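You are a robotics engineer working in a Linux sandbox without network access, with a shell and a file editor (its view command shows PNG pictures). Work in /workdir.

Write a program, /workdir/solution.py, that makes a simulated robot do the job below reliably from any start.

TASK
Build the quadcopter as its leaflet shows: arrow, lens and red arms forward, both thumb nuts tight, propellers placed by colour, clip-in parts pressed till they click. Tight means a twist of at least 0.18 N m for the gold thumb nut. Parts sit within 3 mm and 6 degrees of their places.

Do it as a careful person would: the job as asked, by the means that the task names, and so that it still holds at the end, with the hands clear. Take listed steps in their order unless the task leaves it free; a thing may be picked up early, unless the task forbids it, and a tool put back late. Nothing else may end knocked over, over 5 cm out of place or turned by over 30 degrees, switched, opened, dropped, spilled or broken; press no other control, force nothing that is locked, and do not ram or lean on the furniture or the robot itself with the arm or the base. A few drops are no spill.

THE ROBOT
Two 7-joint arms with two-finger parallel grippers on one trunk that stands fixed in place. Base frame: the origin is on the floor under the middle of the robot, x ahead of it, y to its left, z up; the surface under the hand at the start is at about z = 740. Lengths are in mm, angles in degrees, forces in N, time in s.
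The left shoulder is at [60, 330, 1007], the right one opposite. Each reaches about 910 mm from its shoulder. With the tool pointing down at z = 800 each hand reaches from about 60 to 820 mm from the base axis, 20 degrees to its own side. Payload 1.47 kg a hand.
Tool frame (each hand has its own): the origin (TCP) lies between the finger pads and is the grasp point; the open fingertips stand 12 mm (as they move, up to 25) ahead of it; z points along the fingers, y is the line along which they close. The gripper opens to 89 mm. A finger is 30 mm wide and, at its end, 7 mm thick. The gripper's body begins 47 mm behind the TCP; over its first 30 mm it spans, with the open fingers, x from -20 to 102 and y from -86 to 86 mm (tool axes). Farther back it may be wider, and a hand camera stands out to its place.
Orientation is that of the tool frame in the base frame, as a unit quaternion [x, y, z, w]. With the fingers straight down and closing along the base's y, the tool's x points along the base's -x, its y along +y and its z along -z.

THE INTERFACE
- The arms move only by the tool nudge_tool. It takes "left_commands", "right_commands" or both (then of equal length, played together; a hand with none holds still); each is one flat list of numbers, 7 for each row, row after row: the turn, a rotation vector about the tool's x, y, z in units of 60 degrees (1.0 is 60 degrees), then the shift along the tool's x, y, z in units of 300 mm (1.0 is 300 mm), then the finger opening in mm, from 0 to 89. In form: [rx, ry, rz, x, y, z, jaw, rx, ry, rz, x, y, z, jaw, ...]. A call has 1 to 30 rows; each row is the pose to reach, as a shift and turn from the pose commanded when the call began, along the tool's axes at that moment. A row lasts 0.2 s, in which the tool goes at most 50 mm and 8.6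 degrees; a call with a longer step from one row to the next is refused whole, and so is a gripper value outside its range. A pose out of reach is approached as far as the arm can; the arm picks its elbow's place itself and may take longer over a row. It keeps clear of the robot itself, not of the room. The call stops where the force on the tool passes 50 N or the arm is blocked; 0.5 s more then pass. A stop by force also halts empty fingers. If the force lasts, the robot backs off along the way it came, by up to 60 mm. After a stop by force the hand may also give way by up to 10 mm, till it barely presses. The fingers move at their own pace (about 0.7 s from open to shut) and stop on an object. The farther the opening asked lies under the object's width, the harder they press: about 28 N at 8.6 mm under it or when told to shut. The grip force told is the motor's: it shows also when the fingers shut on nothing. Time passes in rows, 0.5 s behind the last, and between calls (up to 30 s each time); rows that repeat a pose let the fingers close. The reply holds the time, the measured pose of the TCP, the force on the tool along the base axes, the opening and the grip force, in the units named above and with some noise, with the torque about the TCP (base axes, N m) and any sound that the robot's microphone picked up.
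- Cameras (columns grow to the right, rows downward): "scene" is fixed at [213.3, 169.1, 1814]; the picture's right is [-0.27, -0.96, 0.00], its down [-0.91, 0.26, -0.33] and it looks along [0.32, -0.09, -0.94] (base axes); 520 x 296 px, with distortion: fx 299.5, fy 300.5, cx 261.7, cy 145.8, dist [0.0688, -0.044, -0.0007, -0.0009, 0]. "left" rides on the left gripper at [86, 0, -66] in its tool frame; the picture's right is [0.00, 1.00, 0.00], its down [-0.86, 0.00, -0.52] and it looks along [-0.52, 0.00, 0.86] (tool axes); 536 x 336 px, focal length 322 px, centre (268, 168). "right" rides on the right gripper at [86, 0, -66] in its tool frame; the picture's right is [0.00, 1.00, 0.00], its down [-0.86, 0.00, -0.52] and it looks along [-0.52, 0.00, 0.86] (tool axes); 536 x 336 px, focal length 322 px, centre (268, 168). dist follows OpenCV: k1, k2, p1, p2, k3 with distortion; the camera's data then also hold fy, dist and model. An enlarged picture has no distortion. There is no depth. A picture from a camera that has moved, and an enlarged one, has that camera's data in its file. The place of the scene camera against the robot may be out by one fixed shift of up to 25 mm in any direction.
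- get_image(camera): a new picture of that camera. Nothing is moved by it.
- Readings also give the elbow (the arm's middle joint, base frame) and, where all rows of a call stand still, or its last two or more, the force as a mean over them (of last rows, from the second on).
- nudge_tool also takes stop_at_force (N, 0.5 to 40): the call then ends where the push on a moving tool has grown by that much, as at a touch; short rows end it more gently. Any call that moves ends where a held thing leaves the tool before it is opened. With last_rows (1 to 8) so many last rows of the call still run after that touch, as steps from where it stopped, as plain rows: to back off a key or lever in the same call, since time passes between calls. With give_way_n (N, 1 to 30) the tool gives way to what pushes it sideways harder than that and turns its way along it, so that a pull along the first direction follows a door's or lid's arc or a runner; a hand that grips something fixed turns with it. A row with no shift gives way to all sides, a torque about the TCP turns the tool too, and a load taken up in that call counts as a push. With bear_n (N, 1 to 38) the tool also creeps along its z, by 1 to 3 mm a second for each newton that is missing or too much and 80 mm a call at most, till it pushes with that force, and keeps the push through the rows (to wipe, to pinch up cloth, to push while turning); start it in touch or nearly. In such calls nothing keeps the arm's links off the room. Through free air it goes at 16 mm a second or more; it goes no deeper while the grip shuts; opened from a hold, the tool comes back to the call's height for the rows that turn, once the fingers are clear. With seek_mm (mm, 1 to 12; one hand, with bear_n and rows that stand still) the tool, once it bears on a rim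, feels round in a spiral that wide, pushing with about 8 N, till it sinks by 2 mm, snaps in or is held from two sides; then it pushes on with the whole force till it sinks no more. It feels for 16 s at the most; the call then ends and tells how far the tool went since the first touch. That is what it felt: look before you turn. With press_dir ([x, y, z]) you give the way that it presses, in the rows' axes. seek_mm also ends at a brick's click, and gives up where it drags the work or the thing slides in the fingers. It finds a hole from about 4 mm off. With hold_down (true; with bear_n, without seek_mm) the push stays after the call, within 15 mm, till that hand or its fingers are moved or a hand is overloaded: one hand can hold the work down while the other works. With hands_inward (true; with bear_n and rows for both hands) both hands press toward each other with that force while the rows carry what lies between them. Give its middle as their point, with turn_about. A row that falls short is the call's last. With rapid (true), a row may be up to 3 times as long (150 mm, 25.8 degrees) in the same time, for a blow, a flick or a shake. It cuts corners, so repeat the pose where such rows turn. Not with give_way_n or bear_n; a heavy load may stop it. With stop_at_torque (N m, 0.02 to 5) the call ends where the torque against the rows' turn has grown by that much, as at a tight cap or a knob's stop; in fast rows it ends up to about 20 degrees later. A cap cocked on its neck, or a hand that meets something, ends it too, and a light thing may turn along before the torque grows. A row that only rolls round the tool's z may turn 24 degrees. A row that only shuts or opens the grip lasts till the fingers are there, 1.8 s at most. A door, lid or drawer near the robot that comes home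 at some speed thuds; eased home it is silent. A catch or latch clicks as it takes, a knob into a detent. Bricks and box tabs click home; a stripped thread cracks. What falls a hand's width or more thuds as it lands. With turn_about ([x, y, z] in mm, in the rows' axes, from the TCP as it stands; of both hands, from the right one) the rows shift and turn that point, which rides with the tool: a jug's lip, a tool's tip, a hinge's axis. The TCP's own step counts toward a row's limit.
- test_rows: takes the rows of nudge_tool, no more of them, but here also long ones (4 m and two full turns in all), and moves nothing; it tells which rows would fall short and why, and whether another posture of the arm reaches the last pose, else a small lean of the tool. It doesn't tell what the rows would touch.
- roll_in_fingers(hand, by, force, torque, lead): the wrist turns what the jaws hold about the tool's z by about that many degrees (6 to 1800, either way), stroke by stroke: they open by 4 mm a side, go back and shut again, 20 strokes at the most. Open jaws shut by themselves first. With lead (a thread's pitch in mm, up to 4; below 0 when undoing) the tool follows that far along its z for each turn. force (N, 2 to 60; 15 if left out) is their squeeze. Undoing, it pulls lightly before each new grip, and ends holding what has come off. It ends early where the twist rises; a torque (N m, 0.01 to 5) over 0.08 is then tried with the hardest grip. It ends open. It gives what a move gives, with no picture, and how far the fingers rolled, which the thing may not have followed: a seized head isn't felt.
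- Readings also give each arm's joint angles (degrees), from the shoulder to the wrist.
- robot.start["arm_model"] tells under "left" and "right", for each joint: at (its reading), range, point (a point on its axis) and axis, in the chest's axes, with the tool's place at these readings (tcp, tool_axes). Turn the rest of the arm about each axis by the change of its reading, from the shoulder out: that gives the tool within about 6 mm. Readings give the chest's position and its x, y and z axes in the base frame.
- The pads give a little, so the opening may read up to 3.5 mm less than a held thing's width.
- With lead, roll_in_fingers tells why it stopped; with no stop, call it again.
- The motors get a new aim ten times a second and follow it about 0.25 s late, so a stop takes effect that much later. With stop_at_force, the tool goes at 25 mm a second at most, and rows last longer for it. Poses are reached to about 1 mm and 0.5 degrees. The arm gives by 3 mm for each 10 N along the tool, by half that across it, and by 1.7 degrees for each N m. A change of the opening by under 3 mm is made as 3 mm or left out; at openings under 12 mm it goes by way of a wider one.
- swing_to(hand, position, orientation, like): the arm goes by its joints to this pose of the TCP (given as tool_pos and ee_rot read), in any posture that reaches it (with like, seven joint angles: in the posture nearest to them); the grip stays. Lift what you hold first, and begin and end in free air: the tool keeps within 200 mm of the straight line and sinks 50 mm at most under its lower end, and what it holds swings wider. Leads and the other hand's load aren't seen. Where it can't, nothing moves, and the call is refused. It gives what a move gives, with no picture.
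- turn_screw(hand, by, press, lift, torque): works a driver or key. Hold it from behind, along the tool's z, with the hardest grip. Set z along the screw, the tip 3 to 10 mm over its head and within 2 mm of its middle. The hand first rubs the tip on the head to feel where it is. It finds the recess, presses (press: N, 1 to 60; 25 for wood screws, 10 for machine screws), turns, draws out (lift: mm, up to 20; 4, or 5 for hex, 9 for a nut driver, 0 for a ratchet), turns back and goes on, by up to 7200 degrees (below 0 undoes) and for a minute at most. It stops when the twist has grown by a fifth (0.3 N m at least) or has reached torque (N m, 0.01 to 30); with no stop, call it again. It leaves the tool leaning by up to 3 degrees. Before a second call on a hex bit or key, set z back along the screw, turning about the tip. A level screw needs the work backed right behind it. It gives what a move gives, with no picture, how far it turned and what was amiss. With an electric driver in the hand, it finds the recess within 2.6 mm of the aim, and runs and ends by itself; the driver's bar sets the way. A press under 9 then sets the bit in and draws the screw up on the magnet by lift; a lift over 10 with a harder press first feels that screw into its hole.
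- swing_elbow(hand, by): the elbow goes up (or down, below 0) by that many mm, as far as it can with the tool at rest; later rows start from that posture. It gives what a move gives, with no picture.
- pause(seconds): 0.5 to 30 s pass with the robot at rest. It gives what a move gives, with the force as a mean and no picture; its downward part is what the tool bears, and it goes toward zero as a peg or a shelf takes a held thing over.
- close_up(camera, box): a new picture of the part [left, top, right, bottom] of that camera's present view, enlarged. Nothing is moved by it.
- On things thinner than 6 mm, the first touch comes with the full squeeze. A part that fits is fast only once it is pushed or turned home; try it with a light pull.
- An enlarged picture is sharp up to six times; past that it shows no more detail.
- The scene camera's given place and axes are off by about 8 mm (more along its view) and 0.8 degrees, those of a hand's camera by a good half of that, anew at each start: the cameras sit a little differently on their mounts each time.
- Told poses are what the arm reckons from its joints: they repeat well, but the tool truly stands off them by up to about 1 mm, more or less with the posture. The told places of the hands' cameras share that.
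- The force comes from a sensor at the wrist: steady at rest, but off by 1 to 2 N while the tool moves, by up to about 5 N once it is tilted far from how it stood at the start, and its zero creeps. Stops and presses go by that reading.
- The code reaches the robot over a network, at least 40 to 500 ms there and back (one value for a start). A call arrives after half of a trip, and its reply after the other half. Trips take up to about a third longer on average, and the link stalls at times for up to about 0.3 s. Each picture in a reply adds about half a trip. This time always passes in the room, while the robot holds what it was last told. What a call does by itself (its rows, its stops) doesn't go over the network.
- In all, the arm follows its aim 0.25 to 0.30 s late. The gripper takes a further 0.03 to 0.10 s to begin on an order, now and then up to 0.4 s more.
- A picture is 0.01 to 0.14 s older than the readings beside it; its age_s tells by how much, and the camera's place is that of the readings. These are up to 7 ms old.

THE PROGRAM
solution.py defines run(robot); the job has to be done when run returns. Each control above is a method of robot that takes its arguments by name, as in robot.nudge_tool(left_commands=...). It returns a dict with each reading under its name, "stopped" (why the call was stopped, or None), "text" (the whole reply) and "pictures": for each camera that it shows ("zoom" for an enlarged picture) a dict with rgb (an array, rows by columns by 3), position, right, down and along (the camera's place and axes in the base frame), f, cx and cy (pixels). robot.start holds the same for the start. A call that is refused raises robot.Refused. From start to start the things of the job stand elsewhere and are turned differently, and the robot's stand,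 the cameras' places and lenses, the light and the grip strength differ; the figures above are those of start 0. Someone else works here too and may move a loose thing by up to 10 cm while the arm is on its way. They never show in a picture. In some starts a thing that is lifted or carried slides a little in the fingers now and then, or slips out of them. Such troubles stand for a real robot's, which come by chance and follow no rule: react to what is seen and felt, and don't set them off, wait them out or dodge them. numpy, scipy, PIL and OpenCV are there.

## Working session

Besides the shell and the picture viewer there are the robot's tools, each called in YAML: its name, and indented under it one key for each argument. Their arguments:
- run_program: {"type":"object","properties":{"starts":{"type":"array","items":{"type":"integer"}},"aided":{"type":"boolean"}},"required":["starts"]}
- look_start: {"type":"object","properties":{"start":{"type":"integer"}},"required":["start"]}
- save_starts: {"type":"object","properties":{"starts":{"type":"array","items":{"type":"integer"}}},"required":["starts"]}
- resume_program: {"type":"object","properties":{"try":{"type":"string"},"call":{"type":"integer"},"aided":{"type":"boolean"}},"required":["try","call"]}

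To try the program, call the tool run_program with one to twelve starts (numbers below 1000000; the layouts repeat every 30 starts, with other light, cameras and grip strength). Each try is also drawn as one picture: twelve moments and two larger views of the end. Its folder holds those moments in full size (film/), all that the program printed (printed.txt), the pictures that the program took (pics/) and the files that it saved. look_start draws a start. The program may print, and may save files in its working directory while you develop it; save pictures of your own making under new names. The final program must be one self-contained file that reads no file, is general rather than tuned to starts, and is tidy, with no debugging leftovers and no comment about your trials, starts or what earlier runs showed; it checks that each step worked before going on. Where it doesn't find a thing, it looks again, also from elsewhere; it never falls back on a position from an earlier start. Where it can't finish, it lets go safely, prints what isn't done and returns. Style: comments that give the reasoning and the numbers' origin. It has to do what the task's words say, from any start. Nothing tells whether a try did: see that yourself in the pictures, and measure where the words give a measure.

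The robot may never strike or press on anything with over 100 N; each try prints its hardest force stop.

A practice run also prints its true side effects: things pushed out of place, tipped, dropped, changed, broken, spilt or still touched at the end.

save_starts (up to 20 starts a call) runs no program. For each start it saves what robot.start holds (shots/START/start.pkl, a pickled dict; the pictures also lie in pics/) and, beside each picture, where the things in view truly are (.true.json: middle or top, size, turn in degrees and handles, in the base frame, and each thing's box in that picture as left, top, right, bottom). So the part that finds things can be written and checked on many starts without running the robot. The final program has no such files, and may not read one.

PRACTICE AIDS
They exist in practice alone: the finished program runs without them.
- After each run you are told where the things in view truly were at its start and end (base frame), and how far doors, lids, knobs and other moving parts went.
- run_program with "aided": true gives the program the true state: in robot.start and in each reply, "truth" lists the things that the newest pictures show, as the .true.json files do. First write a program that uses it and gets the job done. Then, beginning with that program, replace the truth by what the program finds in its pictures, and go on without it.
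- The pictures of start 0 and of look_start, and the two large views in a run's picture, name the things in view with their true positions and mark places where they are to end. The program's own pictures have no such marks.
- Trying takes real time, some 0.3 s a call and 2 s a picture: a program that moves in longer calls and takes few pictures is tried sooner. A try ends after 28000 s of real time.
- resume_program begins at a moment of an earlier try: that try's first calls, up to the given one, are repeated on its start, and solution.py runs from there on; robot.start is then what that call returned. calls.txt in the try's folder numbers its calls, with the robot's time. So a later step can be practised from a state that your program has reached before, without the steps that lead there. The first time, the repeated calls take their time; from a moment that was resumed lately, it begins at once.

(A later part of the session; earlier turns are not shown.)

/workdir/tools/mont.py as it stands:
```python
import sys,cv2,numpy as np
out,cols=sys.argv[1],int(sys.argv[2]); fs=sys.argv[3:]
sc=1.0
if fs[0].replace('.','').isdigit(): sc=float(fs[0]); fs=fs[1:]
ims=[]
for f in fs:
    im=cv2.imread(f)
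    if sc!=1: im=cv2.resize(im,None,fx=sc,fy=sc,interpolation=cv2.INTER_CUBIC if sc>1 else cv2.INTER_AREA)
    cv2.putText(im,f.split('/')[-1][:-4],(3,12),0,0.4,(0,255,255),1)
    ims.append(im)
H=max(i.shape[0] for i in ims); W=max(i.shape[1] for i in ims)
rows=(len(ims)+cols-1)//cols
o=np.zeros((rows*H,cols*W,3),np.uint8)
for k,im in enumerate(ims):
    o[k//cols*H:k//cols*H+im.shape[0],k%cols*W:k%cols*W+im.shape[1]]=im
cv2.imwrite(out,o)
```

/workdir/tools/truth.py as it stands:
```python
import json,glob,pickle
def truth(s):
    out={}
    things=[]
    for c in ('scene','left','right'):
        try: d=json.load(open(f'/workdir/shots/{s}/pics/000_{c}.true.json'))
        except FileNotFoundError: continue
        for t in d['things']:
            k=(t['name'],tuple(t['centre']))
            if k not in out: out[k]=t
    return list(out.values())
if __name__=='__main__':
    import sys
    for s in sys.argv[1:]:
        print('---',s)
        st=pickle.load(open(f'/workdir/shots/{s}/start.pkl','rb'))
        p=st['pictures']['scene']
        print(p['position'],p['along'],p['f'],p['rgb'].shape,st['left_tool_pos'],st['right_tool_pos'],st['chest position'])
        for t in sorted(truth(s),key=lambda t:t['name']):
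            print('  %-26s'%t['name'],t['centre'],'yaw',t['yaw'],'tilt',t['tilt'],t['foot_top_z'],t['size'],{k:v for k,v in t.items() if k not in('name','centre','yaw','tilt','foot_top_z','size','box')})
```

run_program:
  starts: [0,1,2,3,4,5,6,7,8,9,10,11]

```text
start 0: the program ran to its end; ended at 10 s after 6 calls; force stops 0; side effects: none; picture: runs/007_start0/film.png
truly, at the start (base frame, mm): quadcopter hub plate middle [592.0, 53.0, 764.0], turned 106.0 degrees; red motor arm middle [417.0, 415.0, 771.0], turned 73.0 degrees; red motor arm middle [570.0, 424.0, 779.0], turned 90.0 degrees; white motor arm middle [511.0, 454.0, 779.0], turned 101.0 degrees; white motor arm middle [626.0, 424.0, 779.0], turned 90.0 degrees; top plate middle [759.0, 428.0, 761.0], turned 69.0 degrees; orange push-on propeller middle [508.0, -224.0, 756.0], turned 172.0 degrees; green push-on propeller middle [615.0, -264.0, 761.0], turned -8.0 degrees; orange push-on propeller middle [665.0, -271.0, 761.0], turned -8.0 degrees; green push-on propeller middle [566.0, -257.0, 761.0], turned -8.0 degrees; flight controller middle [408.0, -247.0, 748.0], turned 96.0 degrees; gold thumb nut middle [722.0, -263.0, 759.0], turned 96.0 degrees; gold thumb nut middle [751.0, -425.0, 751.0], turned 124.0 degrees; clip-in battery middle [830.0, -233.0, 760.0], turned -92.0 degrees; nose camera middle [748.0, -17.0, 755.0], turned -136.0 degrees; gps mast middle [581.0, -90.0, 762.0], turned 146.0 degrees
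truly, at the end (base frame, mm): quadcopter hub plate middle [592.0, 53.0, 764.0], turned 106.0 degrees; red motor arm middle [417.0, 415.0, 771.0], turned 73.0 degrees; red motor arm middle [570.0, 424.0, 779.0], turned 90.0 degrees; white motor arm middle [511.0, 454.0, 779.0], turned 101.0 degrees; white motor arm middle [626.0, 424.0, 779.0], turned 90.0 degrees; top plate middle [759.0, 428.0, 761.0], turned 69.0 degrees; orange push-on propeller middle [508.0, -224.0, 756.0], turned 172.0 degrees; green push-on propeller middle [615.0, -264.0, 761.0], turned -8.0 degrees; orange push-on propeller middle [665.0, -271.0, 761.0], turned -8.0 degrees; green push-on propeller middle [566.0, -257.0, 761.0], turned -8.0 degrees; flight controller middle [408.0, -247.0, 748.0], turned 96.0 degrees; gold thumb nut middle [722.0, -263.0, 759.0], turned 96.0 degrees; gold thumb nut middle [751.0, -425.0, 751.0], turned 124.0 degrees; clip-in battery middle [830.0, -233.0, 760.0], turned -92.0 degrees; nose camera middle [748.0, -17.0, 755.0], turned -136.0 degrees; gps mast middle [581.0, -90.0, 762.0], turned 146.0 degrees
None 5.9 5.371170520782471 [-9.5, -53.3, 6.7, 149.8, 9.4, 52.2, -7.5] [10.9, -53.4, -7.7, 149.7, -10.8, 52.4, 8.9]
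7.835063934326172
None 9.4 10.222007036209106 [-11.7, 9.5, 12.8, 97.9, -3.8, 41.9, 2.3] [14.0, 9.2, -15.1, 98.6, 3.9, 41.3, -2.4]
12.426846742630005
1798229031.1319728 1798229043.5588422

start 1: the program ran to its end; ended at 11 s after 6 calls; force stops 0; side effects: none; picture: runs/007_start1/film.png
truly, at the start (base frame, mm): quadcopter hub plate middle [576.0, -80.0, 764.0], turned -178.0 degrees; red motor arm middle [444.0, 153.0, 779.0], turned 106.0 degrees; red motor arm middle [552.0, 183.0, 779.0], turned 106.0 degrees; white motor arm middle [498.0, 168.0, 779.0], turned 106.0 degrees; white motor arm middle [606.0, 198.0, 779.0], turned 106.0 degrees; top plate middle [682.0, 319.0, 754.0], turned -88.0 degrees; orange push-on propeller middle [507.0, -375.0, 761.0], turned 0.0 degrees; green push-on propeller middle [607.0, -375.0, 761.0], turned 0.0 degrees; orange push-on propeller middle [686.0, -266.0, 747.0], turned -95.0 degrees; green push-on propeller middle [553.0, -331.0, 757.0], turned -180.0 degrees; flight controller middle [407.0, -44.0, 748.0], turned -32.0 degrees; gold thumb nut middle [712.0, -377.0, 759.0], turned 90.0 degrees; gold thumb nut middle [712.0, -435.0, 759.0], turned 90.0 degrees; clip-in battery middle [913.0, -321.0, 753.0], turned 35.0 degrees; nose camera middle [331.0, -325.0, 755.0], turned -61.0 degrees; gps mast middle [857.0, -472.0, 762.0], turned -167.0 degrees
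truly, at the end (base frame, mm): quadcopter hub plate middle [576.0, -80.0, 764.0], turned -178.0 degrees; red motor arm middle [444.0, 153.0, 779.0], turned 106.0 degrees; red motor arm middle [552.0, 183.0, 779.0], turned 106.0 degrees; white motor arm middle [498.0, 168.0, 779.0], turned 106.0 degrees; white motor arm middle [606.0, 198.0, 779.0], turned 106.0 degrees; top plate middle [682.0, 319.0, 754.0], turned -88.0 degrees; orange push-on propeller middle [507.0, -375.0, 761.0], turned 0.0 degrees; green push-on propeller middle [607.0, -375.0, 761.0], turned 0.0 degrees; orange push-on propeller middle [686.0, -266.0, 747.0], turned -95.0 degrees; green push-on propeller middle [553.0, -331.0, 757.0], turned -180.0 degrees; gold thumb nut middle [712.0, -377.0, 759.0], turned 90.0 degrees; gold thumb nut middle [712.0, -435.0, 759.0], turned 90.0 degrees; clip-in battery middle [913.0, -321.0, 753.0], turned 35.0 degrees; gps mast middle [857.0, -472.0, 762.0], turned -167.0 degrees; knurled axle nut middle [702.0, 430.0, 757.0], turned 90.0 degrees; propeller board middle [647.0, -375.0, 754.0], turned -90.0 degrees
None 6.0 6.478766679763794 [-14.9, -53.9, 10.5, 149.6, 14.6, 53.1, -12.0] [-3.6, -52.8, 2.6, 150.0, 3.6, 51.6, -3.1]
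8.418526411056519
None 10.0 11.862093448638916 [-19.0, 9.6, 20.6, 98.1, -5.4, 41.8, 3.2] [-4.7, 8.9, 5.0, 98.4, -1.3, 41.4, 0.6]
13.805935621261597
1798229031.795478 1798229045.6014392

start 2: the program ran to its end; ended at 10 s after 6 calls; force stops 0; side effects: none; picture: runs/007_start2/film.png
truly, at the start (base frame, mm): quadcopter hub plate middle [475.0, -100.0, 764.0], turned 176.0 degrees; red motor arm middle [416.0, 162.0, 766.0], turned 99.0 degrees; red motor arm middle [654.0, 271.0, 779.0], turned 88.0 degrees; white motor arm middle [622.0, 313.0, 770.0], turned 93.0 degrees; white motor arm middle [710.0, 269.0, 779.0], turned 88.0 degrees; top plate middle [821.0, 298.0, 763.0], turned 105.0 degrees; orange push-on propeller middle [442.0, -326.0, 748.0], turned -42.0 degrees; green push-on propeller middle [601.0, -238.0, 748.0], turned -173.0 degrees; orange push-on propeller middle [667.0, -355.0, 761.0], turned -2.0 degrees; green push-on propeller middle [567.0, -351.0, 761.0], turned -2.0 degrees; flight controller middle [480.0, -427.0, 753.0], turned 82.0 degrees; gold thumb nut middle [715.0, -331.0, 759.0], turned 22.0 degrees; gold thumb nut middle [714.0, -440.0, 759.0], turned 163.0 degrees; clip-in battery middle [743.0, -248.0, 758.0], turned -51.0 degrees; nose camera middle [769.0, -57.0, 755.0], turned -177.0 degrees; gps mast middle [732.0, -536.0, 762.0], turned 41.0 degrees
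truly, at the end (base frame, mm): quadcopter hub plate middle [475.0, -100.0, 764.0], turned 176.0 degrees; red motor arm middle [416.0, 162.0, 766.0], turned 99.0 degrees; red motor arm middle [654.0, 271.0, 779.0], turned 88.0 degrees; white motor arm middle [622.0, 313.0, 770.0], turned 93.0 degrees; white motor arm middle [710.0, 269.0, 779.0], turned 88.0 degrees; top plate middle [821.0, 298.0, 763.0], turned 105.0 degrees; orange push-on propeller middle [442.0, -326.0, 748.0], turned -42.0 degrees; green push-on propeller middle [601.0, -238.0, 748.0], turned -173.0 degrees; orange push-on propeller middle [667.0, -355.0, 761.0], turned -2.0 degrees; green push-on propeller middle [567.0, -351.0, 761.0], turned -2.0 degrees; flight controller middle [480.0, -427.0, 753.0], turned 82.0 degrees; gold thumb nut middle [715.0, -331.0, 759.0], turned 22.0 degrees; gold thumb nut middle [714.0, -440.0, 759.0], turned 163.0 degrees; clip-in battery middle [743.0, -248.0, 758.0], turned -51.0 degrees; nose camera middle [769.0, -57.0, 755.0], turned -177.0 degrees; gps mast middle [732.0, -536.0, 762.0], turned 41.0 degrees
None 5.9 4.861439228057861 [-15.7, -54.0, 11.0, 149.5, 15.3, 53.6, -12.4] [0.6, -53.0, -0.5, 150.2, -0.5, 51.4, 0.5]
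6.549586772918701
None 9.2 8.634485244750977 [-19.9, 9.8, 21.8, 98.1, -5.8, 41.7, 3.8] [0.9, 9.2, -0.9, 98.0, -0.3, 41.8, 0.3]
10.119550704956055
1798229078.5427508 1798229088.662321

start 3: the program ran to its end; ended at 12 s after 6 calls; force stops 0; side effects: none; picture: runs/007_start3/film.png
truly, at the start (base frame, mm): quadcopter hub plate middle [622.0, 68.0, 764.0], turned -20.0 degrees; red motor arm middle [484.0, 324.0, 766.0], turned 97.0 degrees; red motor arm middle [686.0, 400.0, 779.0], turned 95.0 degrees; white motor arm middle [600.0, 224.0, 766.0], turned 2.0 degrees; white motor arm middle [741.0, 405.0, 779.0], turned 95.0 degrees; top plate middle [849.0, 452.0, 763.0], turned 20.0 degrees; orange push-on propeller middle [427.0, -184.0, 747.0], turned 44.0 degrees; green push-on propeller middle [607.0, -225.0, 761.0], turned 0.0 degrees; orange push-on propeller middle [657.0, -225.0, 761.0], turned 0.0 degrees; green push-on propeller middle [557.0, -225.0, 761.0], turned 0.0 degrees; flight controller middle [760.0, -397.0, 748.0], turned -77.0 degrees; gold thumb nut middle [721.0, -222.0, 759.0], turned 147.0 degrees; gold thumb nut middle [712.0, -285.0, 759.0], turned 90.0 degrees; clip-in battery middle [489.0, -281.0, 761.0], turned -100.0 degrees; nose camera middle [739.0, -106.0, 754.0], turned -34.0 degrees; gps mast middle [894.0, -214.0, 762.0], turned 70.0 degrees
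truly, at the end (base frame, mm): quadcopter hub plate middle [622.0, 68.0, 764.0], turned -20.0 degrees; red motor arm middle [484.0, 324.0, 766.0], turned 97.0 degrees; red motor arm middle [686.0, 400.0, 779.0], turned 95.0 degrees; white motor arm middle [600.0, 224.0, 766.0], turned 2.0 degrees; white motor arm middle [741.0, 405.0, 779.0], turned 95.0 degrees; top plate middle [849.0, 452.0, 763.0], turned 20.0 degrees; orange push-on propeller middle [427.0, -184.0, 747.0], turned 44.0 degrees; green push-on propeller middle [607.0, -225.0, 761.0], turned 0.0 degrees; orange push-on propeller middle [657.0, -225.0, 761.0], turned 0.0 degrees; green push-on propeller middle [557.0, -225.0, 761.0], turned 0.0 degrees; flight controller middle [760.0, -397.0, 748.0], turned -77.0 degrees; gold thumb nut middle [721.0, -222.0, 759.0], turned 147.0 degrees; gold thumb nut middle [712.0, -285.0, 759.0], turned 90.0 degrees; clip-in battery middle [489.0, -281.0, 761.0], turned -100.0 degrees; nose camera middle [739.0, -106.0, 754.0], turned -34.0 degrees; gps mast middle [894.0, -214.0, 762.0], turned 70.0 degrees
None 5.9 4.165448188781738 [-9.7, -53.3, 6.9, 149.8, 9.7, 52.2, -7.6] [6.0, -53.2, -4.4, 150.1, -6.1, 51.7, 5.2]
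6.107186555862427
None 10.4 8.984538555145264 [-12.4, 9.2, 13.6, 98.3, -3.8, 41.7, 2.6] [7.9, 9.1, -8.3, 98.0, 2.0, 41.8, -1.5]
10.837183713912964
1798229080.9389553 1798229091.7761564

start 4: the program ran to its end; ended at 10 s after 6 calls; force stops 0; side effects: none; picture: runs/007_start4/film.png
truly, at the start (base frame, mm): quadcopter hub plate middle [650.0, 13.0, 764.0], turned -176.0 degrees; red motor arm middle [389.0, 340.0, 771.0], turned 6.0 degrees; red motor arm middle [585.0, 317.0, 779.0], turned 79.0 degrees; white motor arm middle [530.0, 327.0, 779.0], turned 79.0 degrees; white motor arm middle [640.0, 306.0, 779.0], turned 79.0 degrees; top plate middle [488.0, 104.0, 747.0], turned 78.0 degrees; orange push-on propeller middle [417.0, -355.0, 747.0], turned -150.0 degrees; green push-on propeller middle [645.0, -360.0, 761.0], turned -1.0 degrees; orange push-on propeller middle [695.0, -361.0, 761.0], turned -1.0 degrees; green push-on propeller middle [595.0, -359.0, 761.0], turned -1.0 degrees; flight controller middle [526.0, -22.0, 748.0], turned 112.0 degrees; gold thumb nut middle [745.0, -273.0, 759.0], turned -47.0 degrees; gold thumb nut middle [775.0, -448.0, 759.0], turned 18.0 degrees; clip-in battery middle [870.0, -339.0, 758.0], turned -163.0 degrees; nose camera middle [719.0, -130.0, 755.0], turned -4.0 degrees; gps mast middle [618.0, -178.0, 762.0], turned -50.0 degrees
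truly, at the end (base frame, mm): quadcopter hub plate middle [650.0, 13.0, 764.0], turned -176.0 degrees; red motor arm middle [389.0, 340.0, 771.0], turned 6.0 degrees; red motor arm middle [585.0, 317.0, 779.0], turned 79.0 degrees; white motor arm middle [530.0, 327.0, 779.0], turned 79.0 degrees; white motor arm middle [640.0, 306.0, 779.0], turned 79.0 degrees; top plate middle [488.0, 104.0, 747.0], turned 78.0 degrees; orange push-on propeller middle [417.0, -355.0, 747.0], turned -150.0 degrees; green push-on propeller middle [645.0, -360.0, 761.0], turned -1.0 degrees; orange push-on propeller middle [695.0, -361.0, 761.0], turned -1.0 degrees; green push-on propeller middle [595.0, -359.0, 761.0], turned -1.0 degrees; flight controller middle [526.0, -22.0, 748.0], turned 112.0 degrees; gold thumb nut middle [745.0, -273.0, 759.0], turned -47.0 degrees; gold thumb nut middle [775.0, -448.0, 759.0], turned 18.0 degrees; clip-in battery middle [870.0, -339.0, 758.0], turned -163.0 degrees; nose camera middle [719.0, -130.0, 755.0], turned -4.0 degrees; gps mast middle [618.0, -178.0, 762.0], turned -50.0 degrees
None 5.8 4.4266357421875 [-15.1, -53.9, 10.6, 149.6, 14.9, 53.2, -12.1] [-13.1, -53.8, 9.4, 149.7, 12.9, 52.9, -10.5]
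5.921558380126953
None 9.4 7.939853668212891 [-19.2, 9.4, 20.8, 98.3, -5.2, 41.6, 3.2] [-17.0, 9.5, 18.6, 98.2, -5.2, 41.7, 3.4]
9.140602111816406
1798229080.5026371 1798229089.6432571

start 5: the program ran to its end; ended at 10 s after 6 calls; force stops 0; side effects: none; picture: runs/007_start5/film.png
truly, at the start (base frame, mm): quadcopter hub plate middle [559.0, 141.0, 764.0], turned 1.0 degrees; red motor arm middle [352.0, 244.0, 766.0], turned 105.0 degrees; red motor arm middle [671.0, 425.0, 779.0], turned 81.0 degrees; white motor arm middle [615.0, 434.0, 779.0], turned 81.0 degrees; white motor arm middle [709.0, 349.0, 776.0], turned -97.0 degrees; top plate middle [893.0, 432.0, 757.0], turned -53.0 degrees; orange push-on propeller middle [423.0, -123.0, 747.0], turned -24.0 degrees; green push-on propeller middle [623.0, -255.0, 761.0], turned -8.0 degrees; orange push-on propeller middle [673.0, -262.0, 761.0], turned -8.0 degrees; green push-on propeller middle [561.0, -96.0, 747.0], turned -101.0 degrees; flight controller middle [723.0, 3.0, 748.0], turned 180.0 degrees; gold thumb nut middle [728.0, -234.0, 759.0], turned 175.0 degrees; gold thumb nut middle [719.0, -329.0, 759.0], turned 82.0 degrees; clip-in battery middle [713.0, -111.0, 753.0], turned 89.0 degrees; nose camera middle [702.0, 183.0, 755.0], turned 82.0 degrees; gps mast middle [569.0, -229.0, 770.0], turned 154.0 degrees
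truly, at the end (base frame, mm): quadcopter hub plate middle [559.0, 141.0, 764.0], turned 1.0 degrees; red motor arm middle [352.0, 244.0, 766.0], turned 105.0 degrees; red motor arm middle [671.0, 425.0, 779.0], turned 81.0 degrees; white motor arm middle [615.0, 434.0, 779.0], turned 81.0 degrees; white motor arm middle [709.0, 349.0, 776.0], turned -97.0 degrees; top plate middle [893.0, 432.0, 757.0], turned -53.0 degrees; orange push-on propeller middle [423.0, -123.0, 747.0], turned -24.0 degrees; green push-on propeller middle [623.0, -255.0, 761.0], turned -8.0 degrees; orange push-on propeller middle [673.0, -262.0, 761.0], turned -8.0 degrees; green push-on propeller middle [561.0, -96.0, 747.0], turned -101.0 degrees; flight controller middle [723.0, 3.0, 748.0], turned 180.0 degrees; gold thumb nut middle [728.0, -234.0, 759.0], turned 175.0 degrees; gold thumb nut middle [719.0, -329.0, 759.0], turned 82.0 degrees; clip-in battery middle [713.0, -111.0, 753.0], turned 89.0 degrees; nose camera middle [702.0, 183.0, 755.0], turned 82.0 degrees; gps mast middle [569.0, -229.0, 770.0], turned 154.0 degrees
None 5.8 5.835083246231079 [18.8, -54.2, -13.3, 149.1, -18.2, 54.3, 14.3] [10.4, -53.3, -7.3, 149.6, -10.3, 52.7, 8.4]
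7.60896110534668
None 9.2 10.696852445602417 [24.3, 9.6, -26.3, 98.3, 6.1, 41.8, -3.7] [13.3, 9.1, -14.4, 98.4, 3.5, 41.5, -2.3]
12.125267028808594
1798229054.3383245 1798229066.463608

start 6: the program ran to its end; ended at 12 s after 6 calls; force stops 0; side effects: none; picture: runs/007_start6/film.png
truly, at the start (base frame, mm): quadcopter hub plate middle [575.0, -48.0, 764.0], turned -165.0 degrees; red motor arm middle [421.0, 181.0, 779.0], turned 97.0 degrees; red motor arm middle [533.0, 195.0, 779.0], turned 97.0 degrees; white motor arm middle [574.0, 328.0, 770.0], turned 85.0 degrees; white motor arm middle [582.0, 174.0, 774.0], turned -83.0 degrees; top plate middle [695.0, 300.0, 757.0], turned -169.0 degrees; orange push-on propeller middle [471.0, -339.0, 749.0], turned -132.0 degrees; green push-on propeller middle [603.0, -202.0, 747.0], turned -100.0 degrees; orange push-on propeller middle [657.0, -325.0, 761.0], turned 0.0 degrees; green push-on propeller middle [557.0, -325.0, 761.0], turned 0.0 degrees; flight controller middle [344.0, -83.0, 748.0], turned 99.0 degrees; gold thumb nut middle [742.0, -250.0, 759.0], turned 35.0 degrees; gold thumb nut middle [712.0, -385.0, 759.0], turned 90.0 degrees; clip-in battery middle [704.0, -461.0, 753.0], turned -96.0 degrees; nose camera middle [730.0, -142.0, 755.0], turned -127.0 degrees; gps mast middle [908.0, -265.0, 762.0], turned 81.0 degrees
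truly, at the end (base frame, mm): quadcopter hub plate middle [575.0, -48.0, 764.0], turned -165.0 degrees; red motor arm middle [421.0, 181.0, 779.0], turned 97.0 degrees; red motor arm middle [533.0, 195.0, 779.0], turned 97.0 degrees; white motor arm middle [574.0, 328.0, 770.0], turned 85.0 degrees; white motor arm middle [582.0, 174.0, 774.0], turned -83.0 degrees; top plate middle [695.0, 300.0, 757.0], turned -169.0 degrees; orange push-on propeller middle [471.0, -339.0, 749.0], turned -132.0 degrees; green push-on propeller middle [603.0, -202.0, 747.0], turned -100.0 degrees; orange push-on propeller middle [657.0, -325.0, 761.0], turned 0.0 degrees; green push-on propeller middle [557.0, -325.0, 761.0], turned 0.0 degrees; flight controller middle [344.0, -83.0, 748.0], turned 99.0 degrees; gold thumb nut middle [742.0, -250.0, 759.0], turned 35.0 degrees; gold thumb nut middle [712.0, -385.0, 759.0], turned 90.0 degrees; clip-in battery middle [704.0, -461.0, 753.0], turned -96.0 degrees; nose camera middle [730.0, -142.0, 755.0], turned -127.0 degrees; gps mast middle [908.0, -265.0, 762.0], turned 81.0 degrees
None 5.9 4.706467628479004 [-13.7, -53.6, 9.7, 149.6, 13.7, 52.9, -10.9] [-5.8, -53.3, 4.2, 150.1, 5.8, 51.8, -4.7]
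6.679257869720459
None 10.5 9.346211671829224 [-17.5, 9.4, 18.8, 98.1, -4.6, 41.8, 2.8] [-7.5, 9.2, 8.0, 98.1, -1.9, 41.7, 1.2]
11.037280321121216
1798229082.824878 1798229093.8621743

start 7: the program ran to its end; ended at 11 s after 6 calls; force stops 0; side effects: none; picture: runs/007_start7/film.png
truly, at the start (base frame, mm): quadcopter hub plate middle [537.0, -11.0, 764.0], turned 88.0 degrees; red motor arm middle [458.0, 187.0, 766.0], turned -105.0 degrees; red motor arm middle [682.0, 338.0, 779.0], turned 93.0 degrees; white motor arm middle [626.0, 335.0, 779.0], turned 93.0 degrees; white motor arm middle [738.0, 341.0, 779.0], turned 93.0 degrees; top plate middle [904.0, 347.0, 757.0], turned -73.0 degrees; orange push-on propeller middle [460.0, -167.0, 749.0], turned 87.0 degrees; green push-on propeller middle [607.0, -275.0, 761.0], turned 0.0 degrees; orange push-on propeller middle [657.0, -275.0, 761.0], turned 0.0 degrees; green push-on propeller middle [578.0, -139.0, 747.0], turned 83.0 degrees; flight controller middle [894.0, -315.0, 748.0], turned 97.0 degrees; gold thumb nut middle [712.0, -277.0, 759.0], turned 90.0 degrees; gold thumb nut middle [712.0, -335.0, 759.0], turned 90.0 degrees; clip-in battery middle [717.0, -189.0, 761.0], turned 63.0 degrees; nose camera middle [745.0, 52.0, 755.0], turned -108.0 degrees; gps mast middle [787.0, -436.0, 762.0], turned -1.0 degrees
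truly, at the end (base frame, mm): quadcopter hub plate middle [537.0, -11.0, 764.0], turned 88.0 degrees; red motor arm middle [458.0, 187.0, 766.0], turned -105.0 degrees; red motor arm middle [682.0, 338.0, 779.0], turned 93.0 degrees; white motor arm middle [626.0, 335.0, 779.0], turned 93.0 degrees; white motor arm middle [738.0, 341.0, 779.0], turned 93.0 degrees; top plate middle [904.0, 347.0, 757.0], turned -73.0 degrees; orange push-on propeller middle [460.0, -167.0, 749.0], turned 87.0 degrees; green push-on propeller middle [607.0, -275.0, 761.0], turned 0.0 degrees; orange push-on propeller middle [657.0, -275.0, 761.0], turned 0.0 degrees; green push-on propeller middle [578.0, -139.0, 747.0], turned 83.0 degrees; flight controller middle [894.0, -315.0, 748.0], turned 97.0 degrees; gold thumb nut middle [712.0, -277.0, 759.0], turned 90.0 degrees; gold thumb nut middle [712.0, -335.0, 759.0], turned 90.0 degrees; clip-in battery middle [717.0, -189.0, 761.0], turned 63.0 degrees; nose camera middle [745.0, 52.0, 755.0], turned -108.0 degrees; gps mast middle [787.0, -436.0, 762.0], turned -1.0 degrees
None 5.9 7.148739814758301 [-6.6, -53.1, 4.9, 149.8, 6.6, 51.9, -5.3] [9.6, -53.4, -6.8, 150.0, -9.8, 52.1, 8.2]
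9.617283821105957
None 10.0 12.30051851272583 [-8.5, 8.8, 9.2, 98.7, -2.4, 41.4, 1.4] [12.1, 9.3, -13.0, 98.2, 3.5, 41.6, -2.5]
13.9838707447052
1798229029.4018562 1798229043.3857539

start 8: the program ran to its end; ended at 11 s after 6 calls; force stops 0; side effects: none; picture: runs/007_start8/film.png
truly, at the start (base frame, mm): quadcopter hub plate middle [587.0, 9.0, 764.0], turned -101.0 degrees; red motor arm middle [406.0, 169.0, 766.0], turned 67.0 degrees; red motor arm middle [624.0, 280.0, 779.0], turned 90.0 degrees; white motor arm middle [518.0, 378.0, 766.0], turned -176.0 degrees; white motor arm middle [680.0, 280.0, 779.0], turned 90.0 degrees; top plate middle [803.0, 280.0, 763.0], turned 124.0 degrees; orange push-on propeller middle [523.0, -271.0, 756.0], turned 177.0 degrees; green push-on propeller middle [612.0, -337.0, 761.0], turned 0.0 degrees; orange push-on propeller middle [662.0, -337.0, 761.0], turned 0.0 degrees; green push-on propeller middle [562.0, -337.0, 761.0], turned 0.0 degrees; flight controller middle [424.0, -289.0, 748.0], turned 59.0 degrees; gold thumb nut middle [811.0, -296.0, 759.0], turned 22.0 degrees; gold thumb nut middle [791.0, -367.0, 759.0], turned 115.0 degrees; clip-in battery middle [525.0, -483.0, 753.0], turned -124.0 degrees; nose camera middle [611.0, -163.0, 755.0], turned 149.0 degrees; gps mast middle [715.0, -129.0, 762.0], turned -179.0 degrees
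truly, at the end (base frame, mm): quadcopter hub plate middle [587.0, 9.0, 764.0], turned -101.0 degrees; red motor arm middle [406.0, 169.0, 766.0], turned 67.0 degrees; red motor arm middle [624.0, 280.0, 779.0], turned 90.0 degrees; white motor arm middle [518.0, 378.0, 766.0], turned -176.0 degrees; white motor arm middle [680.0, 280.0, 779.0], turned 90.0 degrees; top plate middle [803.0, 280.0, 763.0], turned 124.0 degrees; orange push-on propeller middle [523.0, -271.0, 756.0], turned 177.0 degrees; green push-on propeller middle [612.0, -337.0, 761.0], turned 0.0 degrees; orange push-on propeller middle [662.0, -337.0, 761.0], turned 0.0 degrees; green push-on propeller middle [562.0, -337.0, 761.0], turned 0.0 degrees; flight controller middle [424.0, -289.0, 748.0], turned 59.0 degrees; gold thumb nut middle [811.0, -296.0, 759.0], turned 22.0 degrees; gold thumb nut middle [791.0, -367.0, 759.0], turned 115.0 degrees; clip-in battery middle [525.0, -483.0, 753.0], turned -124.0 degrees; nose camera middle [611.0, -163.0, 755.0], turned 149.0 degrees; gps mast middle [715.0, -129.0, 762.0], turned -179.0 degrees
None 5.9 5.830258369445801 [-13.7, -53.6, 9.6, 149.6, 13.6, 52.9, -11.1] [-1.4, -52.8, 1.0, 149.8, 1.2, 51.8, -0.9]
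8.437483072280884
None 9.8 11.748725891113281 [-17.4, 9.7, 18.8, 97.9, -5.0, 42.1, 3.3] [-1.9, 9.1, 2.1, 98.3, -0.5, 41.5, 0.4]
13.973607301712036
1798229054.9697301 1798229068.9433575

start 9: the program ran to its end; ended at 10 s after 6 calls; force stops 0; side effects: none; picture: runs/007_start9/film.png
truly, at the start (base frame, mm): quadcopter hub plate middle [642.0, 201.0, 764.0], turned 157.0 degrees; red motor arm middle [399.0, 495.0, 766.0], turned 24.0 degrees; red motor arm middle [624.0, 430.0, 779.0], turned 90.0 degrees; white motor arm middle [568.0, 430.0, 779.0], turned 90.0 degrees; white motor arm middle [680.0, 430.0, 779.0], turned 90.0 degrees; top plate middle [762.0, 430.0, 763.0], turned 0.0 degrees; orange push-on propeller middle [507.0, -175.0, 761.0], turned 0.0 degrees; green push-on propeller middle [594.0, -119.0, 755.0], turned -179.0 degrees; orange push-on propeller middle [657.0, -175.0, 761.0], turned 0.0 degrees; green push-on propeller middle [557.0, -175.0, 761.0], turned 0.0 degrees; flight controller middle [405.0, -226.0, 748.0], turned -35.0 degrees; gold thumb nut middle [712.0, -177.0, 759.0], turned 90.0 degrees; gold thumb nut middle [737.0, -337.0, 751.0], turned 15.0 degrees; clip-in battery middle [665.0, -333.0, 753.0], turned 141.0 degrees; nose camera middle [382.0, 20.0, 755.0], turned 130.0 degrees; gps mast middle [664.0, 32.0, 762.0], turned 163.0 degrees
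truly, at the end (base frame, mm): quadcopter hub plate middle [642.0, 201.0, 764.0], turned 157.0 degrees; red motor arm middle [399.0, 495.0, 766.0], turned 24.0 degrees; red motor arm middle [624.0, 430.0, 779.0], turned 90.0 degrees; white motor arm middle [568.0, 430.0, 779.0], turned 90.0 degrees; white motor arm middle [680.0, 430.0, 779.0], turned 90.0 degrees; top plate middle [762.0, 430.0, 763.0], turned 0.0 degrees; orange push-on propeller middle [507.0, -175.0, 761.0], turned 0.0 degrees; green push-on propeller middle [594.0, -119.0, 755.0], turned -179.0 degrees; orange push-on propeller middle [657.0, -175.0, 761.0], turned 0.0 degrees; green push-on propeller middle [557.0, -175.0, 761.0], turned 0.0 degrees; flight controller middle [405.0, -226.0, 748.0], turned -35.0 degrees; gold thumb nut middle [712.0, -177.0, 759.0], turned 90.0 degrees; gold thumb nut middle [737.0, -337.0, 751.0], turned 15.0 degrees; clip-in battery middle [665.0, -333.0, 753.0], turned 141.0 degrees; nose camera middle [382.0, 20.0, 755.0], turned 130.0 degrees; gps mast middle [664.0, 32.0, 762.0], turned 163.0 degrees
None 5.8 5.928635835647583 [-9.7, -53.3, 7.0, 149.8, 9.5, 52.2, -7.8] [11.6, -53.5, -8.2, 149.7, -11.6, 52.6, 9.4]
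7.623687267303467
None 9.3 10.75169587135315 [-12.4, 9.1, 13.4, 98.2, -3.5, 41.6, 2.1] [14.8, 9.3, -15.9, 98.3, 3.8, 41.5, -2.4]
12.309041261672974
1798229056.2088847 1798229068.5179453

start 10: the program ran to its end; ended at 10 s after 6 calls; force stops 0; side effects: none; picture: runs/007_start10/film.png
truly, at the start (base frame, mm): quadcopter hub plate middle [507.0, 75.0, 764.0], turned -107.0 degrees; red motor arm middle [336.0, 196.0, 766.0], turned 88.0 degrees; red motor arm middle [624.0, 380.0, 779.0], turned 90.0 degrees; white motor arm middle [568.0, 380.0, 779.0], turned 90.0 degrees; white motor arm middle [704.0, 448.0, 770.0], turned 79.0 degrees; top plate middle [837.0, 433.0, 758.0], turned -69.0 degrees; orange push-on propeller middle [447.0, -155.0, 747.0], turned 6.0 degrees; green push-on propeller middle [616.0, -130.0, 755.0], turned -7.0 degrees; orange push-on propeller middle [657.0, -225.0, 761.0], turned 0.0 degrees; green push-on propeller middle [557.0, -225.0, 761.0], turned 0.0 degrees; flight controller middle [625.0, -382.0, 748.0], turned -23.0 degrees; gold thumb nut middle [712.0, -227.0, 759.0], turned 90.0 degrees; gold thumb nut middle [696.0, -268.0, 759.0], turned 95.0 degrees; clip-in battery middle [842.0, -220.0, 757.0], turned 96.0 degrees; nose camera middle [507.0, -50.0, 755.0], turned -110.0 degrees; gps mast middle [826.0, -383.0, 762.0], turned -172.0 degrees
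truly, at the end (base frame, mm): quadcopter hub plate middle [507.0, 75.0, 764.0], turned -107.0 degrees; red motor arm middle [336.0, 196.0, 766.0], turned 88.0 degrees; red motor arm middle [624.0, 380.0, 779.0], turned 90.0 degrees; white motor arm middle [568.0, 380.0, 779.0], turned 90.0 degrees; white motor arm middle [704.0, 448.0, 770.0], turned 79.0 degrees; top plate middle [837.0, 433.0, 758.0], turned -69.0 degrees; orange push-on propeller middle [447.0, -155.0, 747.0], turned 6.0 degrees; green push-on propeller middle [616.0, -130.0, 755.0], turned -7.0 degrees; orange push-on propeller middle [657.0, -225.0, 761.0], turned 0.0 degrees; green push-on propeller middle [557.0, -225.0, 761.0], turned 0.0 degrees; flight controller middle [625.0, -382.0, 748.0], turned -23.0 degrees; gold thumb nut middle [712.0, -227.0, 759.0], turned 90.0 degrees; gold thumb nut middle [696.0, -268.0, 759.0], turned 95.0 degrees; clip-in battery middle [842.0, -220.0, 757.0], turned 96.0 degrees; nose camera middle [507.0, -50.0, 755.0], turned -110.0 degrees; gps mast middle [826.0, -383.0, 762.0], turned -172.0 degrees
None 5.8 6.303617715835571 [-8.5, -53.1, 6.0, 149.8, 8.5, 52.0, -6.8] [5.6, -53.0, -4.1, 149.9, -5.5, 52.0, 4.6]
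8.019263744354248
None 9.3 11.135845422744751 [-10.6, 9.1, 11.6, 98.3, -2.9, 41.5, 1.8] [6.9, 8.9, -7.3, 98.3, 1.4, 41.7, -1.3]
12.928063869476318
1798229031.692271 1798229044.620359

start 11: the program ran to its end; ended at 12 s after 6 calls; force stops 0; side effects: none; picture: runs/007_start11/film.png
truly, at the start (base frame, mm): quadcopter hub plate middle [417.0, -9.0, 764.0], turned -30.0 degrees; red motor arm middle [413.0, 219.0, 771.0], turned 61.0 degrees; red motor arm middle [662.0, 51.0, 766.0], turned 172.0 degrees; white motor arm middle [516.0, 243.0, 779.0], turned 94.0 degrees; white motor arm middle [628.0, 250.0, 779.0], turned 94.0 degrees; top plate middle [754.0, 287.0, 762.0], turned 22.0 degrees; orange push-on propeller middle [464.0, -342.0, 749.0], turned -177.0 degrees; green push-on propeller middle [607.0, -375.0, 761.0], turned 0.0 degrees; orange push-on propeller middle [655.0, -412.0, 757.0], turned 5.0 degrees; green push-on propeller middle [557.0, -375.0, 761.0], turned 0.0 degrees; flight controller middle [707.0, -278.0, 754.0], turned -78.0 degrees; gold thumb nut middle [758.0, -415.0, 759.0], turned -131.0 degrees; gold thumb nut middle [712.0, -435.0, 759.0], turned 90.0 degrees; clip-in battery middle [608.0, -118.0, 753.0], turned 6.0 degrees; nose camera middle [761.0, -523.0, 755.0], turned 108.0 degrees; gps mast middle [697.0, -161.0, 762.0], turned -80.0 degrees
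truly, at the end (base frame, mm): quadcopter hub plate middle [417.0, -9.0, 764.0], turned -30.0 degrees; red motor arm middle [413.0, 219.0, 771.0], turned 61.0 degrees; red motor arm middle [662.0, 51.0, 766.0], turned 172.0 degrees; white motor arm middle [516.0, 243.0, 779.0], turned 94.0 degrees; white motor arm middle [628.0, 250.0, 779.0], turned 94.0 degrees; top plate middle [754.0, 287.0, 762.0], turned 22.0 degrees; orange push-on propeller middle [464.0, -342.0, 749.0], turned -177.0 degrees; green push-on propeller middle [607.0, -375.0, 761.0], turned 0.0 degrees; orange push-on propeller middle [655.0, -412.0, 757.0], turned 5.0 degrees; green push-on propeller middle [557.0, -375.0, 761.0], turned 0.0 degrees; flight controller middle [707.0, -278.0, 754.0], turned -78.0 degrees; gold thumb nut middle [758.0, -415.0, 759.0], turned -131.0 degrees; gold thumb nut middle [712.0, -435.0, 759.0], turned 90.0 degrees; clip-in battery middle [608.0, -118.0, 753.0], turned 6.0 degrees; nose camera middle [761.0, -523.0, 755.0], turned 108.0 degrees; gps mast middle [697.0, -161.0, 762.0], turned -80.0 degrees
None 6.0 5.1218578815460205 [-9.9, -53.2, 7.0, 149.7, 10.1, 52.5, -8.1] [4.7, -52.8, -3.4, 149.6, -4.9, 52.2, 3.9]
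7.6347291469573975
None 10.7 10.223039627075195 [-12.5, 9.1, 13.6, 98.2, -4.1, 41.8, 2.8] [6.3, 8.9, -6.8, 98.2, 1.8, 41.7, -1.3]
12.581089973449707
1798229056.7924752 1798229069.3735824
```

```bash
cd /workdir; ls runs; for d in runs/*_start{0,1,2,3,4,5}; do tail -1 $d/printed.txt; done; cat runs/007*/printed.txt
```

```text
002_start1
004_start0
005_start0
006_start0
007_start0
007_start1
007_start10
007_start11
007_start2
007_start3
007_start4
007_start5
007_start6
007_start7
007_start8
007_start9
[{'name': 'quadcopter hub plate', 'centre': [592.0, 53.0, 764.0], 'size': [119.0, 205.0, 47.0], 'yaw': 106.0, 'tilt': 0, 'foot_top_z': [740.0, 787.0]}, {'name': 'red motor arm', 'centre': [417.0, 415.0, 771.0], 'size': [136.0, 32.0, 62.0], 'yaw': 73.0, 'tilt': 9, 'foot_top_z': [730.0, 812.0]}, {'name': 'red motor arm', 'centre': [570.0, 424.0, 779.0], 'size': [136.0, 32.0, 62.0], 'yaw': 90.0, 'tilt': 0, 'foot_top_z': [748.0, 809.0]}, {'name': 'white motor arm', 'centre': [511.0, 454.0, 779.0], 'size': [136.0, 32.0, 62.0], 'yaw': 101.0, 'tilt': 0, 'foot_top_z': [748.0, 809.0]}, {'name': 'white motor arm', 'centre': [626.0, 424.0, 779.0], 'size': [136.0, 32.0, 62.0], 'yaw': 90.0, 'tilt': 0, 'foot_top_z': [748.0, 809.0]}, {'name': 'top plate', 'centre': [759.0, 428.0, 761.0], 'size': [92.0, 136.0, 14.0], 'yaw': 69.0, 'tilt': 12, 'foot_top_z': [738.0, 785.0]}, {'name': 'orange push-on propeller', 'centre': [508.0, -224.0, 756.0], 'size': [18.0, 152.0, 15.0], 'yaw': 172.0, 'tilt': 6, 'foot_top_z': [742.0, 771.0]}, {'name': 'green push-on propeller', 'centre': [615.0, -264.0, 761.0], 'size': [18.0, 152.0, 15.0], 'yaw': -8.0, 'tilt': 0, 'foot_top_z': [754.0, 769.0]}, {'name': 'orange push-on propeller', 'centre': [665.0, -271.0, 761.0], 'size': [18.0, 152.0, 15.0], 'yaw': -8.0, 'tilt':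 0, 'foot_top_z': [754.0, 769.0]}, {'name': 'green push-on propeller', 'centre': [566.0, -257.0, 761.0], 'size': [18.0, 152.0, 15.0], 'yaw': -8.0, 'tilt': 0, 'foot_top_z': [754.0, 769.0]}, {'name': 'flight controller', 'centre': [408.0, -247.0, 748.0], 'size': [32.0, 32.0, 16.0], 'yaw': 96.0, 'tilt': 0, 'foot_top_z': [740.0, 756.0]}, {'name': 'gold thumb nut', 'centre': [722.0, -263.0, 759.0], 'size': [26.0, 26.0, 22.0], 'yaw': 96.0, 'tilt': 0, 'foot_top_z': [748.0, 770.0]}, {'name': 'gold thumb nut', 'centre': [751.0, -425.0, 751.0], 'size': [26.0, 26.0, 22.0], 'yaw': 124.0, 'tilt': 180, 'foot_top_z': [740.0, 762.0]}, {'name': 'clip-in battery', 'centre': [830.0, -233.0, 760.0], 'size': [34.0, 68.0, 26.0], 'yaw': -92.0, 'tilt': 13, 'foot_top_z': [740.0, 781.0]}, {'name': 'nose camera', 'centre': [748.0, -17.0, 755.0], 'size': [26.0, 32.0, 30.0], 'yaw': -136.0, 'tilt': 0, 'foot_top_z': [740.0, 770.0]}, {'name': 'gps mast', 'centre': [581.0, -90.0, 762.0], 'size': [44.0, 44.0, 85.0], 'yaw': 146.0, 'tilt': 90, 'foot_top_z': [740.0, 784.0]}]
top_obl None [658. 467. 884.] [658.6, 467.1, 883.9] 31.2
Rbat3 refused it found no way there; nothing moved
1798229031.1319728 1798229043.5588422
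1798229031.795478 1798229045.6014392
1798229078.5427508 1798229088.662321
1798229080.9389553 1798229091.7761564
1798229080.5026371 1798229089.6432571
1798229054.3383245 1798229066.463608
None 5.9 5.371170520782471 [-9.5, -53.3, 6.7, 149.8, 9.4, 52.2, -7.5] [10.9, -53.4, -7.7, 149.7, -10.8, 52.4, 8.9]
7.835063934326172
None 9.4 10.222007036209106 [-11.7, 9.5, 12.8, 97.9, -3.8, 41.9, 2.3] [14.0, 9.2, -15.1, 98.6, 3.9, 41.3, -2.4]
12.426846742630005
1798229031.1319728 1798229043.5588422
None 6.0 6.478766679763794 [-14.9, -53.9, 10.5, 149.6, 14.6, 53.1, -12.0] [-3.6, -52.8, 2.6, 150.0, 3.6, 51.6, -3.1]
8.418526411056519
None 10.0 11.862093448638916 [-19.0, 9.6, 20.6, 98.1, -5.4, 41.8, 3.2] [-4.7, 8.9, 5.0, 98.4, -1.3, 41.4, 0.6]
13.805935621261597
1798229031.795478 1798229045.6014392
None 5.8 6.303617715835571 [-8.5, -53.1, 6.0, 149.8, 8.5, 52.0, -6.8] [5.6, -53.0, -4.1, 149.9, -5.5, 52.0, 4.6]
8.019263744354248
None 9.3 11.135845422744751 [-10.6, 9.1, 11.6, 98.3, -2.9, 41.5, 1.8] [6.9, 8.9, -7.3, 98.3, 1.4, 41.7, -1.3]
12.928063869476318
1798229031.692271 1798229044.620359
None 6.0 5.1218578815460205 [-9.9, -53.2, 7.0, 149.7, 10.1, 52.5, -8.1] [4.7, -52.8, -3.4, 149.6, -4.9, 52.2, 3.9]
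7.6347291469573975
None 10.7 10.223039627075195 [-12.5, 9.1, 13.6, 98.2, -4.1, 41.8, 2.8] [6.3, 8.9, -6.8, 98.2, 1.8, 41.7, -1.3]
12.581089973449707
1798229056.7924752 1798229069.3735824
None 5.9 4.861439228057861 [-15.7, -54.0, 11.0, 149.5, 15.3, 53.6, -12.4] [0.6, -53.0, -0.5, 150.2, -0.5, 51.4, 0.5]
6.549586772918701
None 9.2 8.634485244750977 [-19.9, 9.8, 21.8, 98.1, -5.8, 41.7, 3.8] [0.9, 9.2, -0.9, 98.0, -0.3, 41.8, 0.3]
10.119550704956055
1798229078.5427508 1798229088.662321
None 5.9 4.165448188781738 [-9.7, -53.3, 6.9, 149.8, 9.7, 52.2, -7.6] [6.0, -53.2, -4.4, 150.1, -6.1, 51.7, 5.2]
6.107186555862427
None 10.4 8.984538555145264 [-12.4, 9.2, 13.6, 98.3, -3.8, 41.7, 2.6] [7.9, 9.1, -8.3, 98.0, 2.0, 41.8, -1.5]
10.837183713912964
1798229080.9389553 1798229091.7761564
None 5.8 4.4266357421875 [-15.1, -53.9, 10.6, 149.6, 14.9, 53.2, -12.1] [-13.1, -53.8, 9.4, 149.7, 12.9, 52.9, -10.5]
5.921558380126953
None 9.4 7.939853668212891 [-19.2, 9.4, 20.8, 98.3, -5.2, 41.6, 3.2] [-17.0, 9.5, 18.6, 98.2, -5.2, 41.7, 3.4]
9.140602111816406
1798229080.5026371 1798229089.6432571
None 5.8 5.835083246231079 [18.8, -54.2, -13.3, 149.1, -18.2, 54.3, 14.3] [10.4, -53.3, -7.3, 149.6, -10.3, 52.7, 8.4]
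7.60896110534668
None 9.2 10.696852445602417 [24.3, 9.6, -26.3, 98.3, 6.1, 41.8, -3.7] [13.3, 9.1, -14.4, 98.4, 3.5, 41.5, -2.3]
12.125267028808594
1798229054.3383245 1798229066.463608
None 5.9 4.706467628479004 [-13.7, -53.6, 9.7, 149.6, 13.7, 52.9, -10.9] [-5.8, -53.3, 4.2, 150.1, 5.8, 51.8, -4.7]
6.679257869720459
None 10.5 9.346211671829224 [-17.5, 9.4, 18.8, 98.1, -4.6, 41.8, 2.8] [-7.5, 9.2, 8.0, 98.1, -1.9, 41.7, 1.2]
11.037280321121216
1798229082.824878 1798229093.8621743
None 5.9 7.148739814758301 [-6.6, -53.1, 4.9, 149.8, 6.6, 51.9, -5.3] [9.6, -53.4, -6.8, 150.0, -9.8, 52.1, 8.2]
9.617283821105957
None 10.0 12.30051851272583 [-8.5, 8.8, 9.2, 98.7, -2.4, 41.4, 1.4] [12.1, 9.3, -13.0, 98.2, 3.5, 41.6, -2.5]
13.9838707447052
1798229029.4018562 1798229043.3857539
None 5.9 5.830258369445801 [-13.7, -53.6, 9.6, 149.6, 13.6, 52.9, -11.1] [-1.4, -52.8, 1.0, 149.8, 1.2, 51.8, -0.9]
8.437483072280884
None 9.8 11.748725891113281 [-17.4, 9.7, 18.8, 97.9, -5.0, 42.1, 3.3] [-1.9, 9.1, 2.1, 98.3, -0.5, 41.5, 0.4]
13.973607301712036
1798229054.9697301 1798229068.9433575
None 5.8 5.928635835647583 [-9.7, -53.3, 7.0, 149.8, 9.5, 52.2, -7.8] [11.6, -53.5, -8.2, 149.7, -11.6, 52.6, 9.4]
7.623687267303467
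None 9.3 10.75169587135315 [-12.4, 9.1, 13.4, 98.2, -3.5, 41.6, 2.1] [14.8, 9.3, -15.9, 98.3, 3.8, 41.5, -2.4]
12.309041261672974
1798229056.2088847 1798229068.5179453tail: cannot open 'runs/002_start1/printed.txt' for reading: No such file or directory
```

```bash
cd /workdir
python3 - <<'E'
import cv2,numpy as np
rows=[]
for s in (0,1,5,8):
    d=f'runs/007_start{s}/'
    im=lambda n: cv2.imread(d+n+'.png')
    rows.append(np.vstack([np.hstack([im('sv_left1'),im('sv_right1')]),np.hstack([im('sv_left0'),im('sv_right0')])]))
o=np.vstack([np.hstack(rows[:2]),np.hstack(rows[2:])])
cv2.imwrite('view/m.png',cv2.resize(o,None,fx=.85,fy=.85,interpolation=cv2.INTER_AREA))
E
```

```text
(no output)
```

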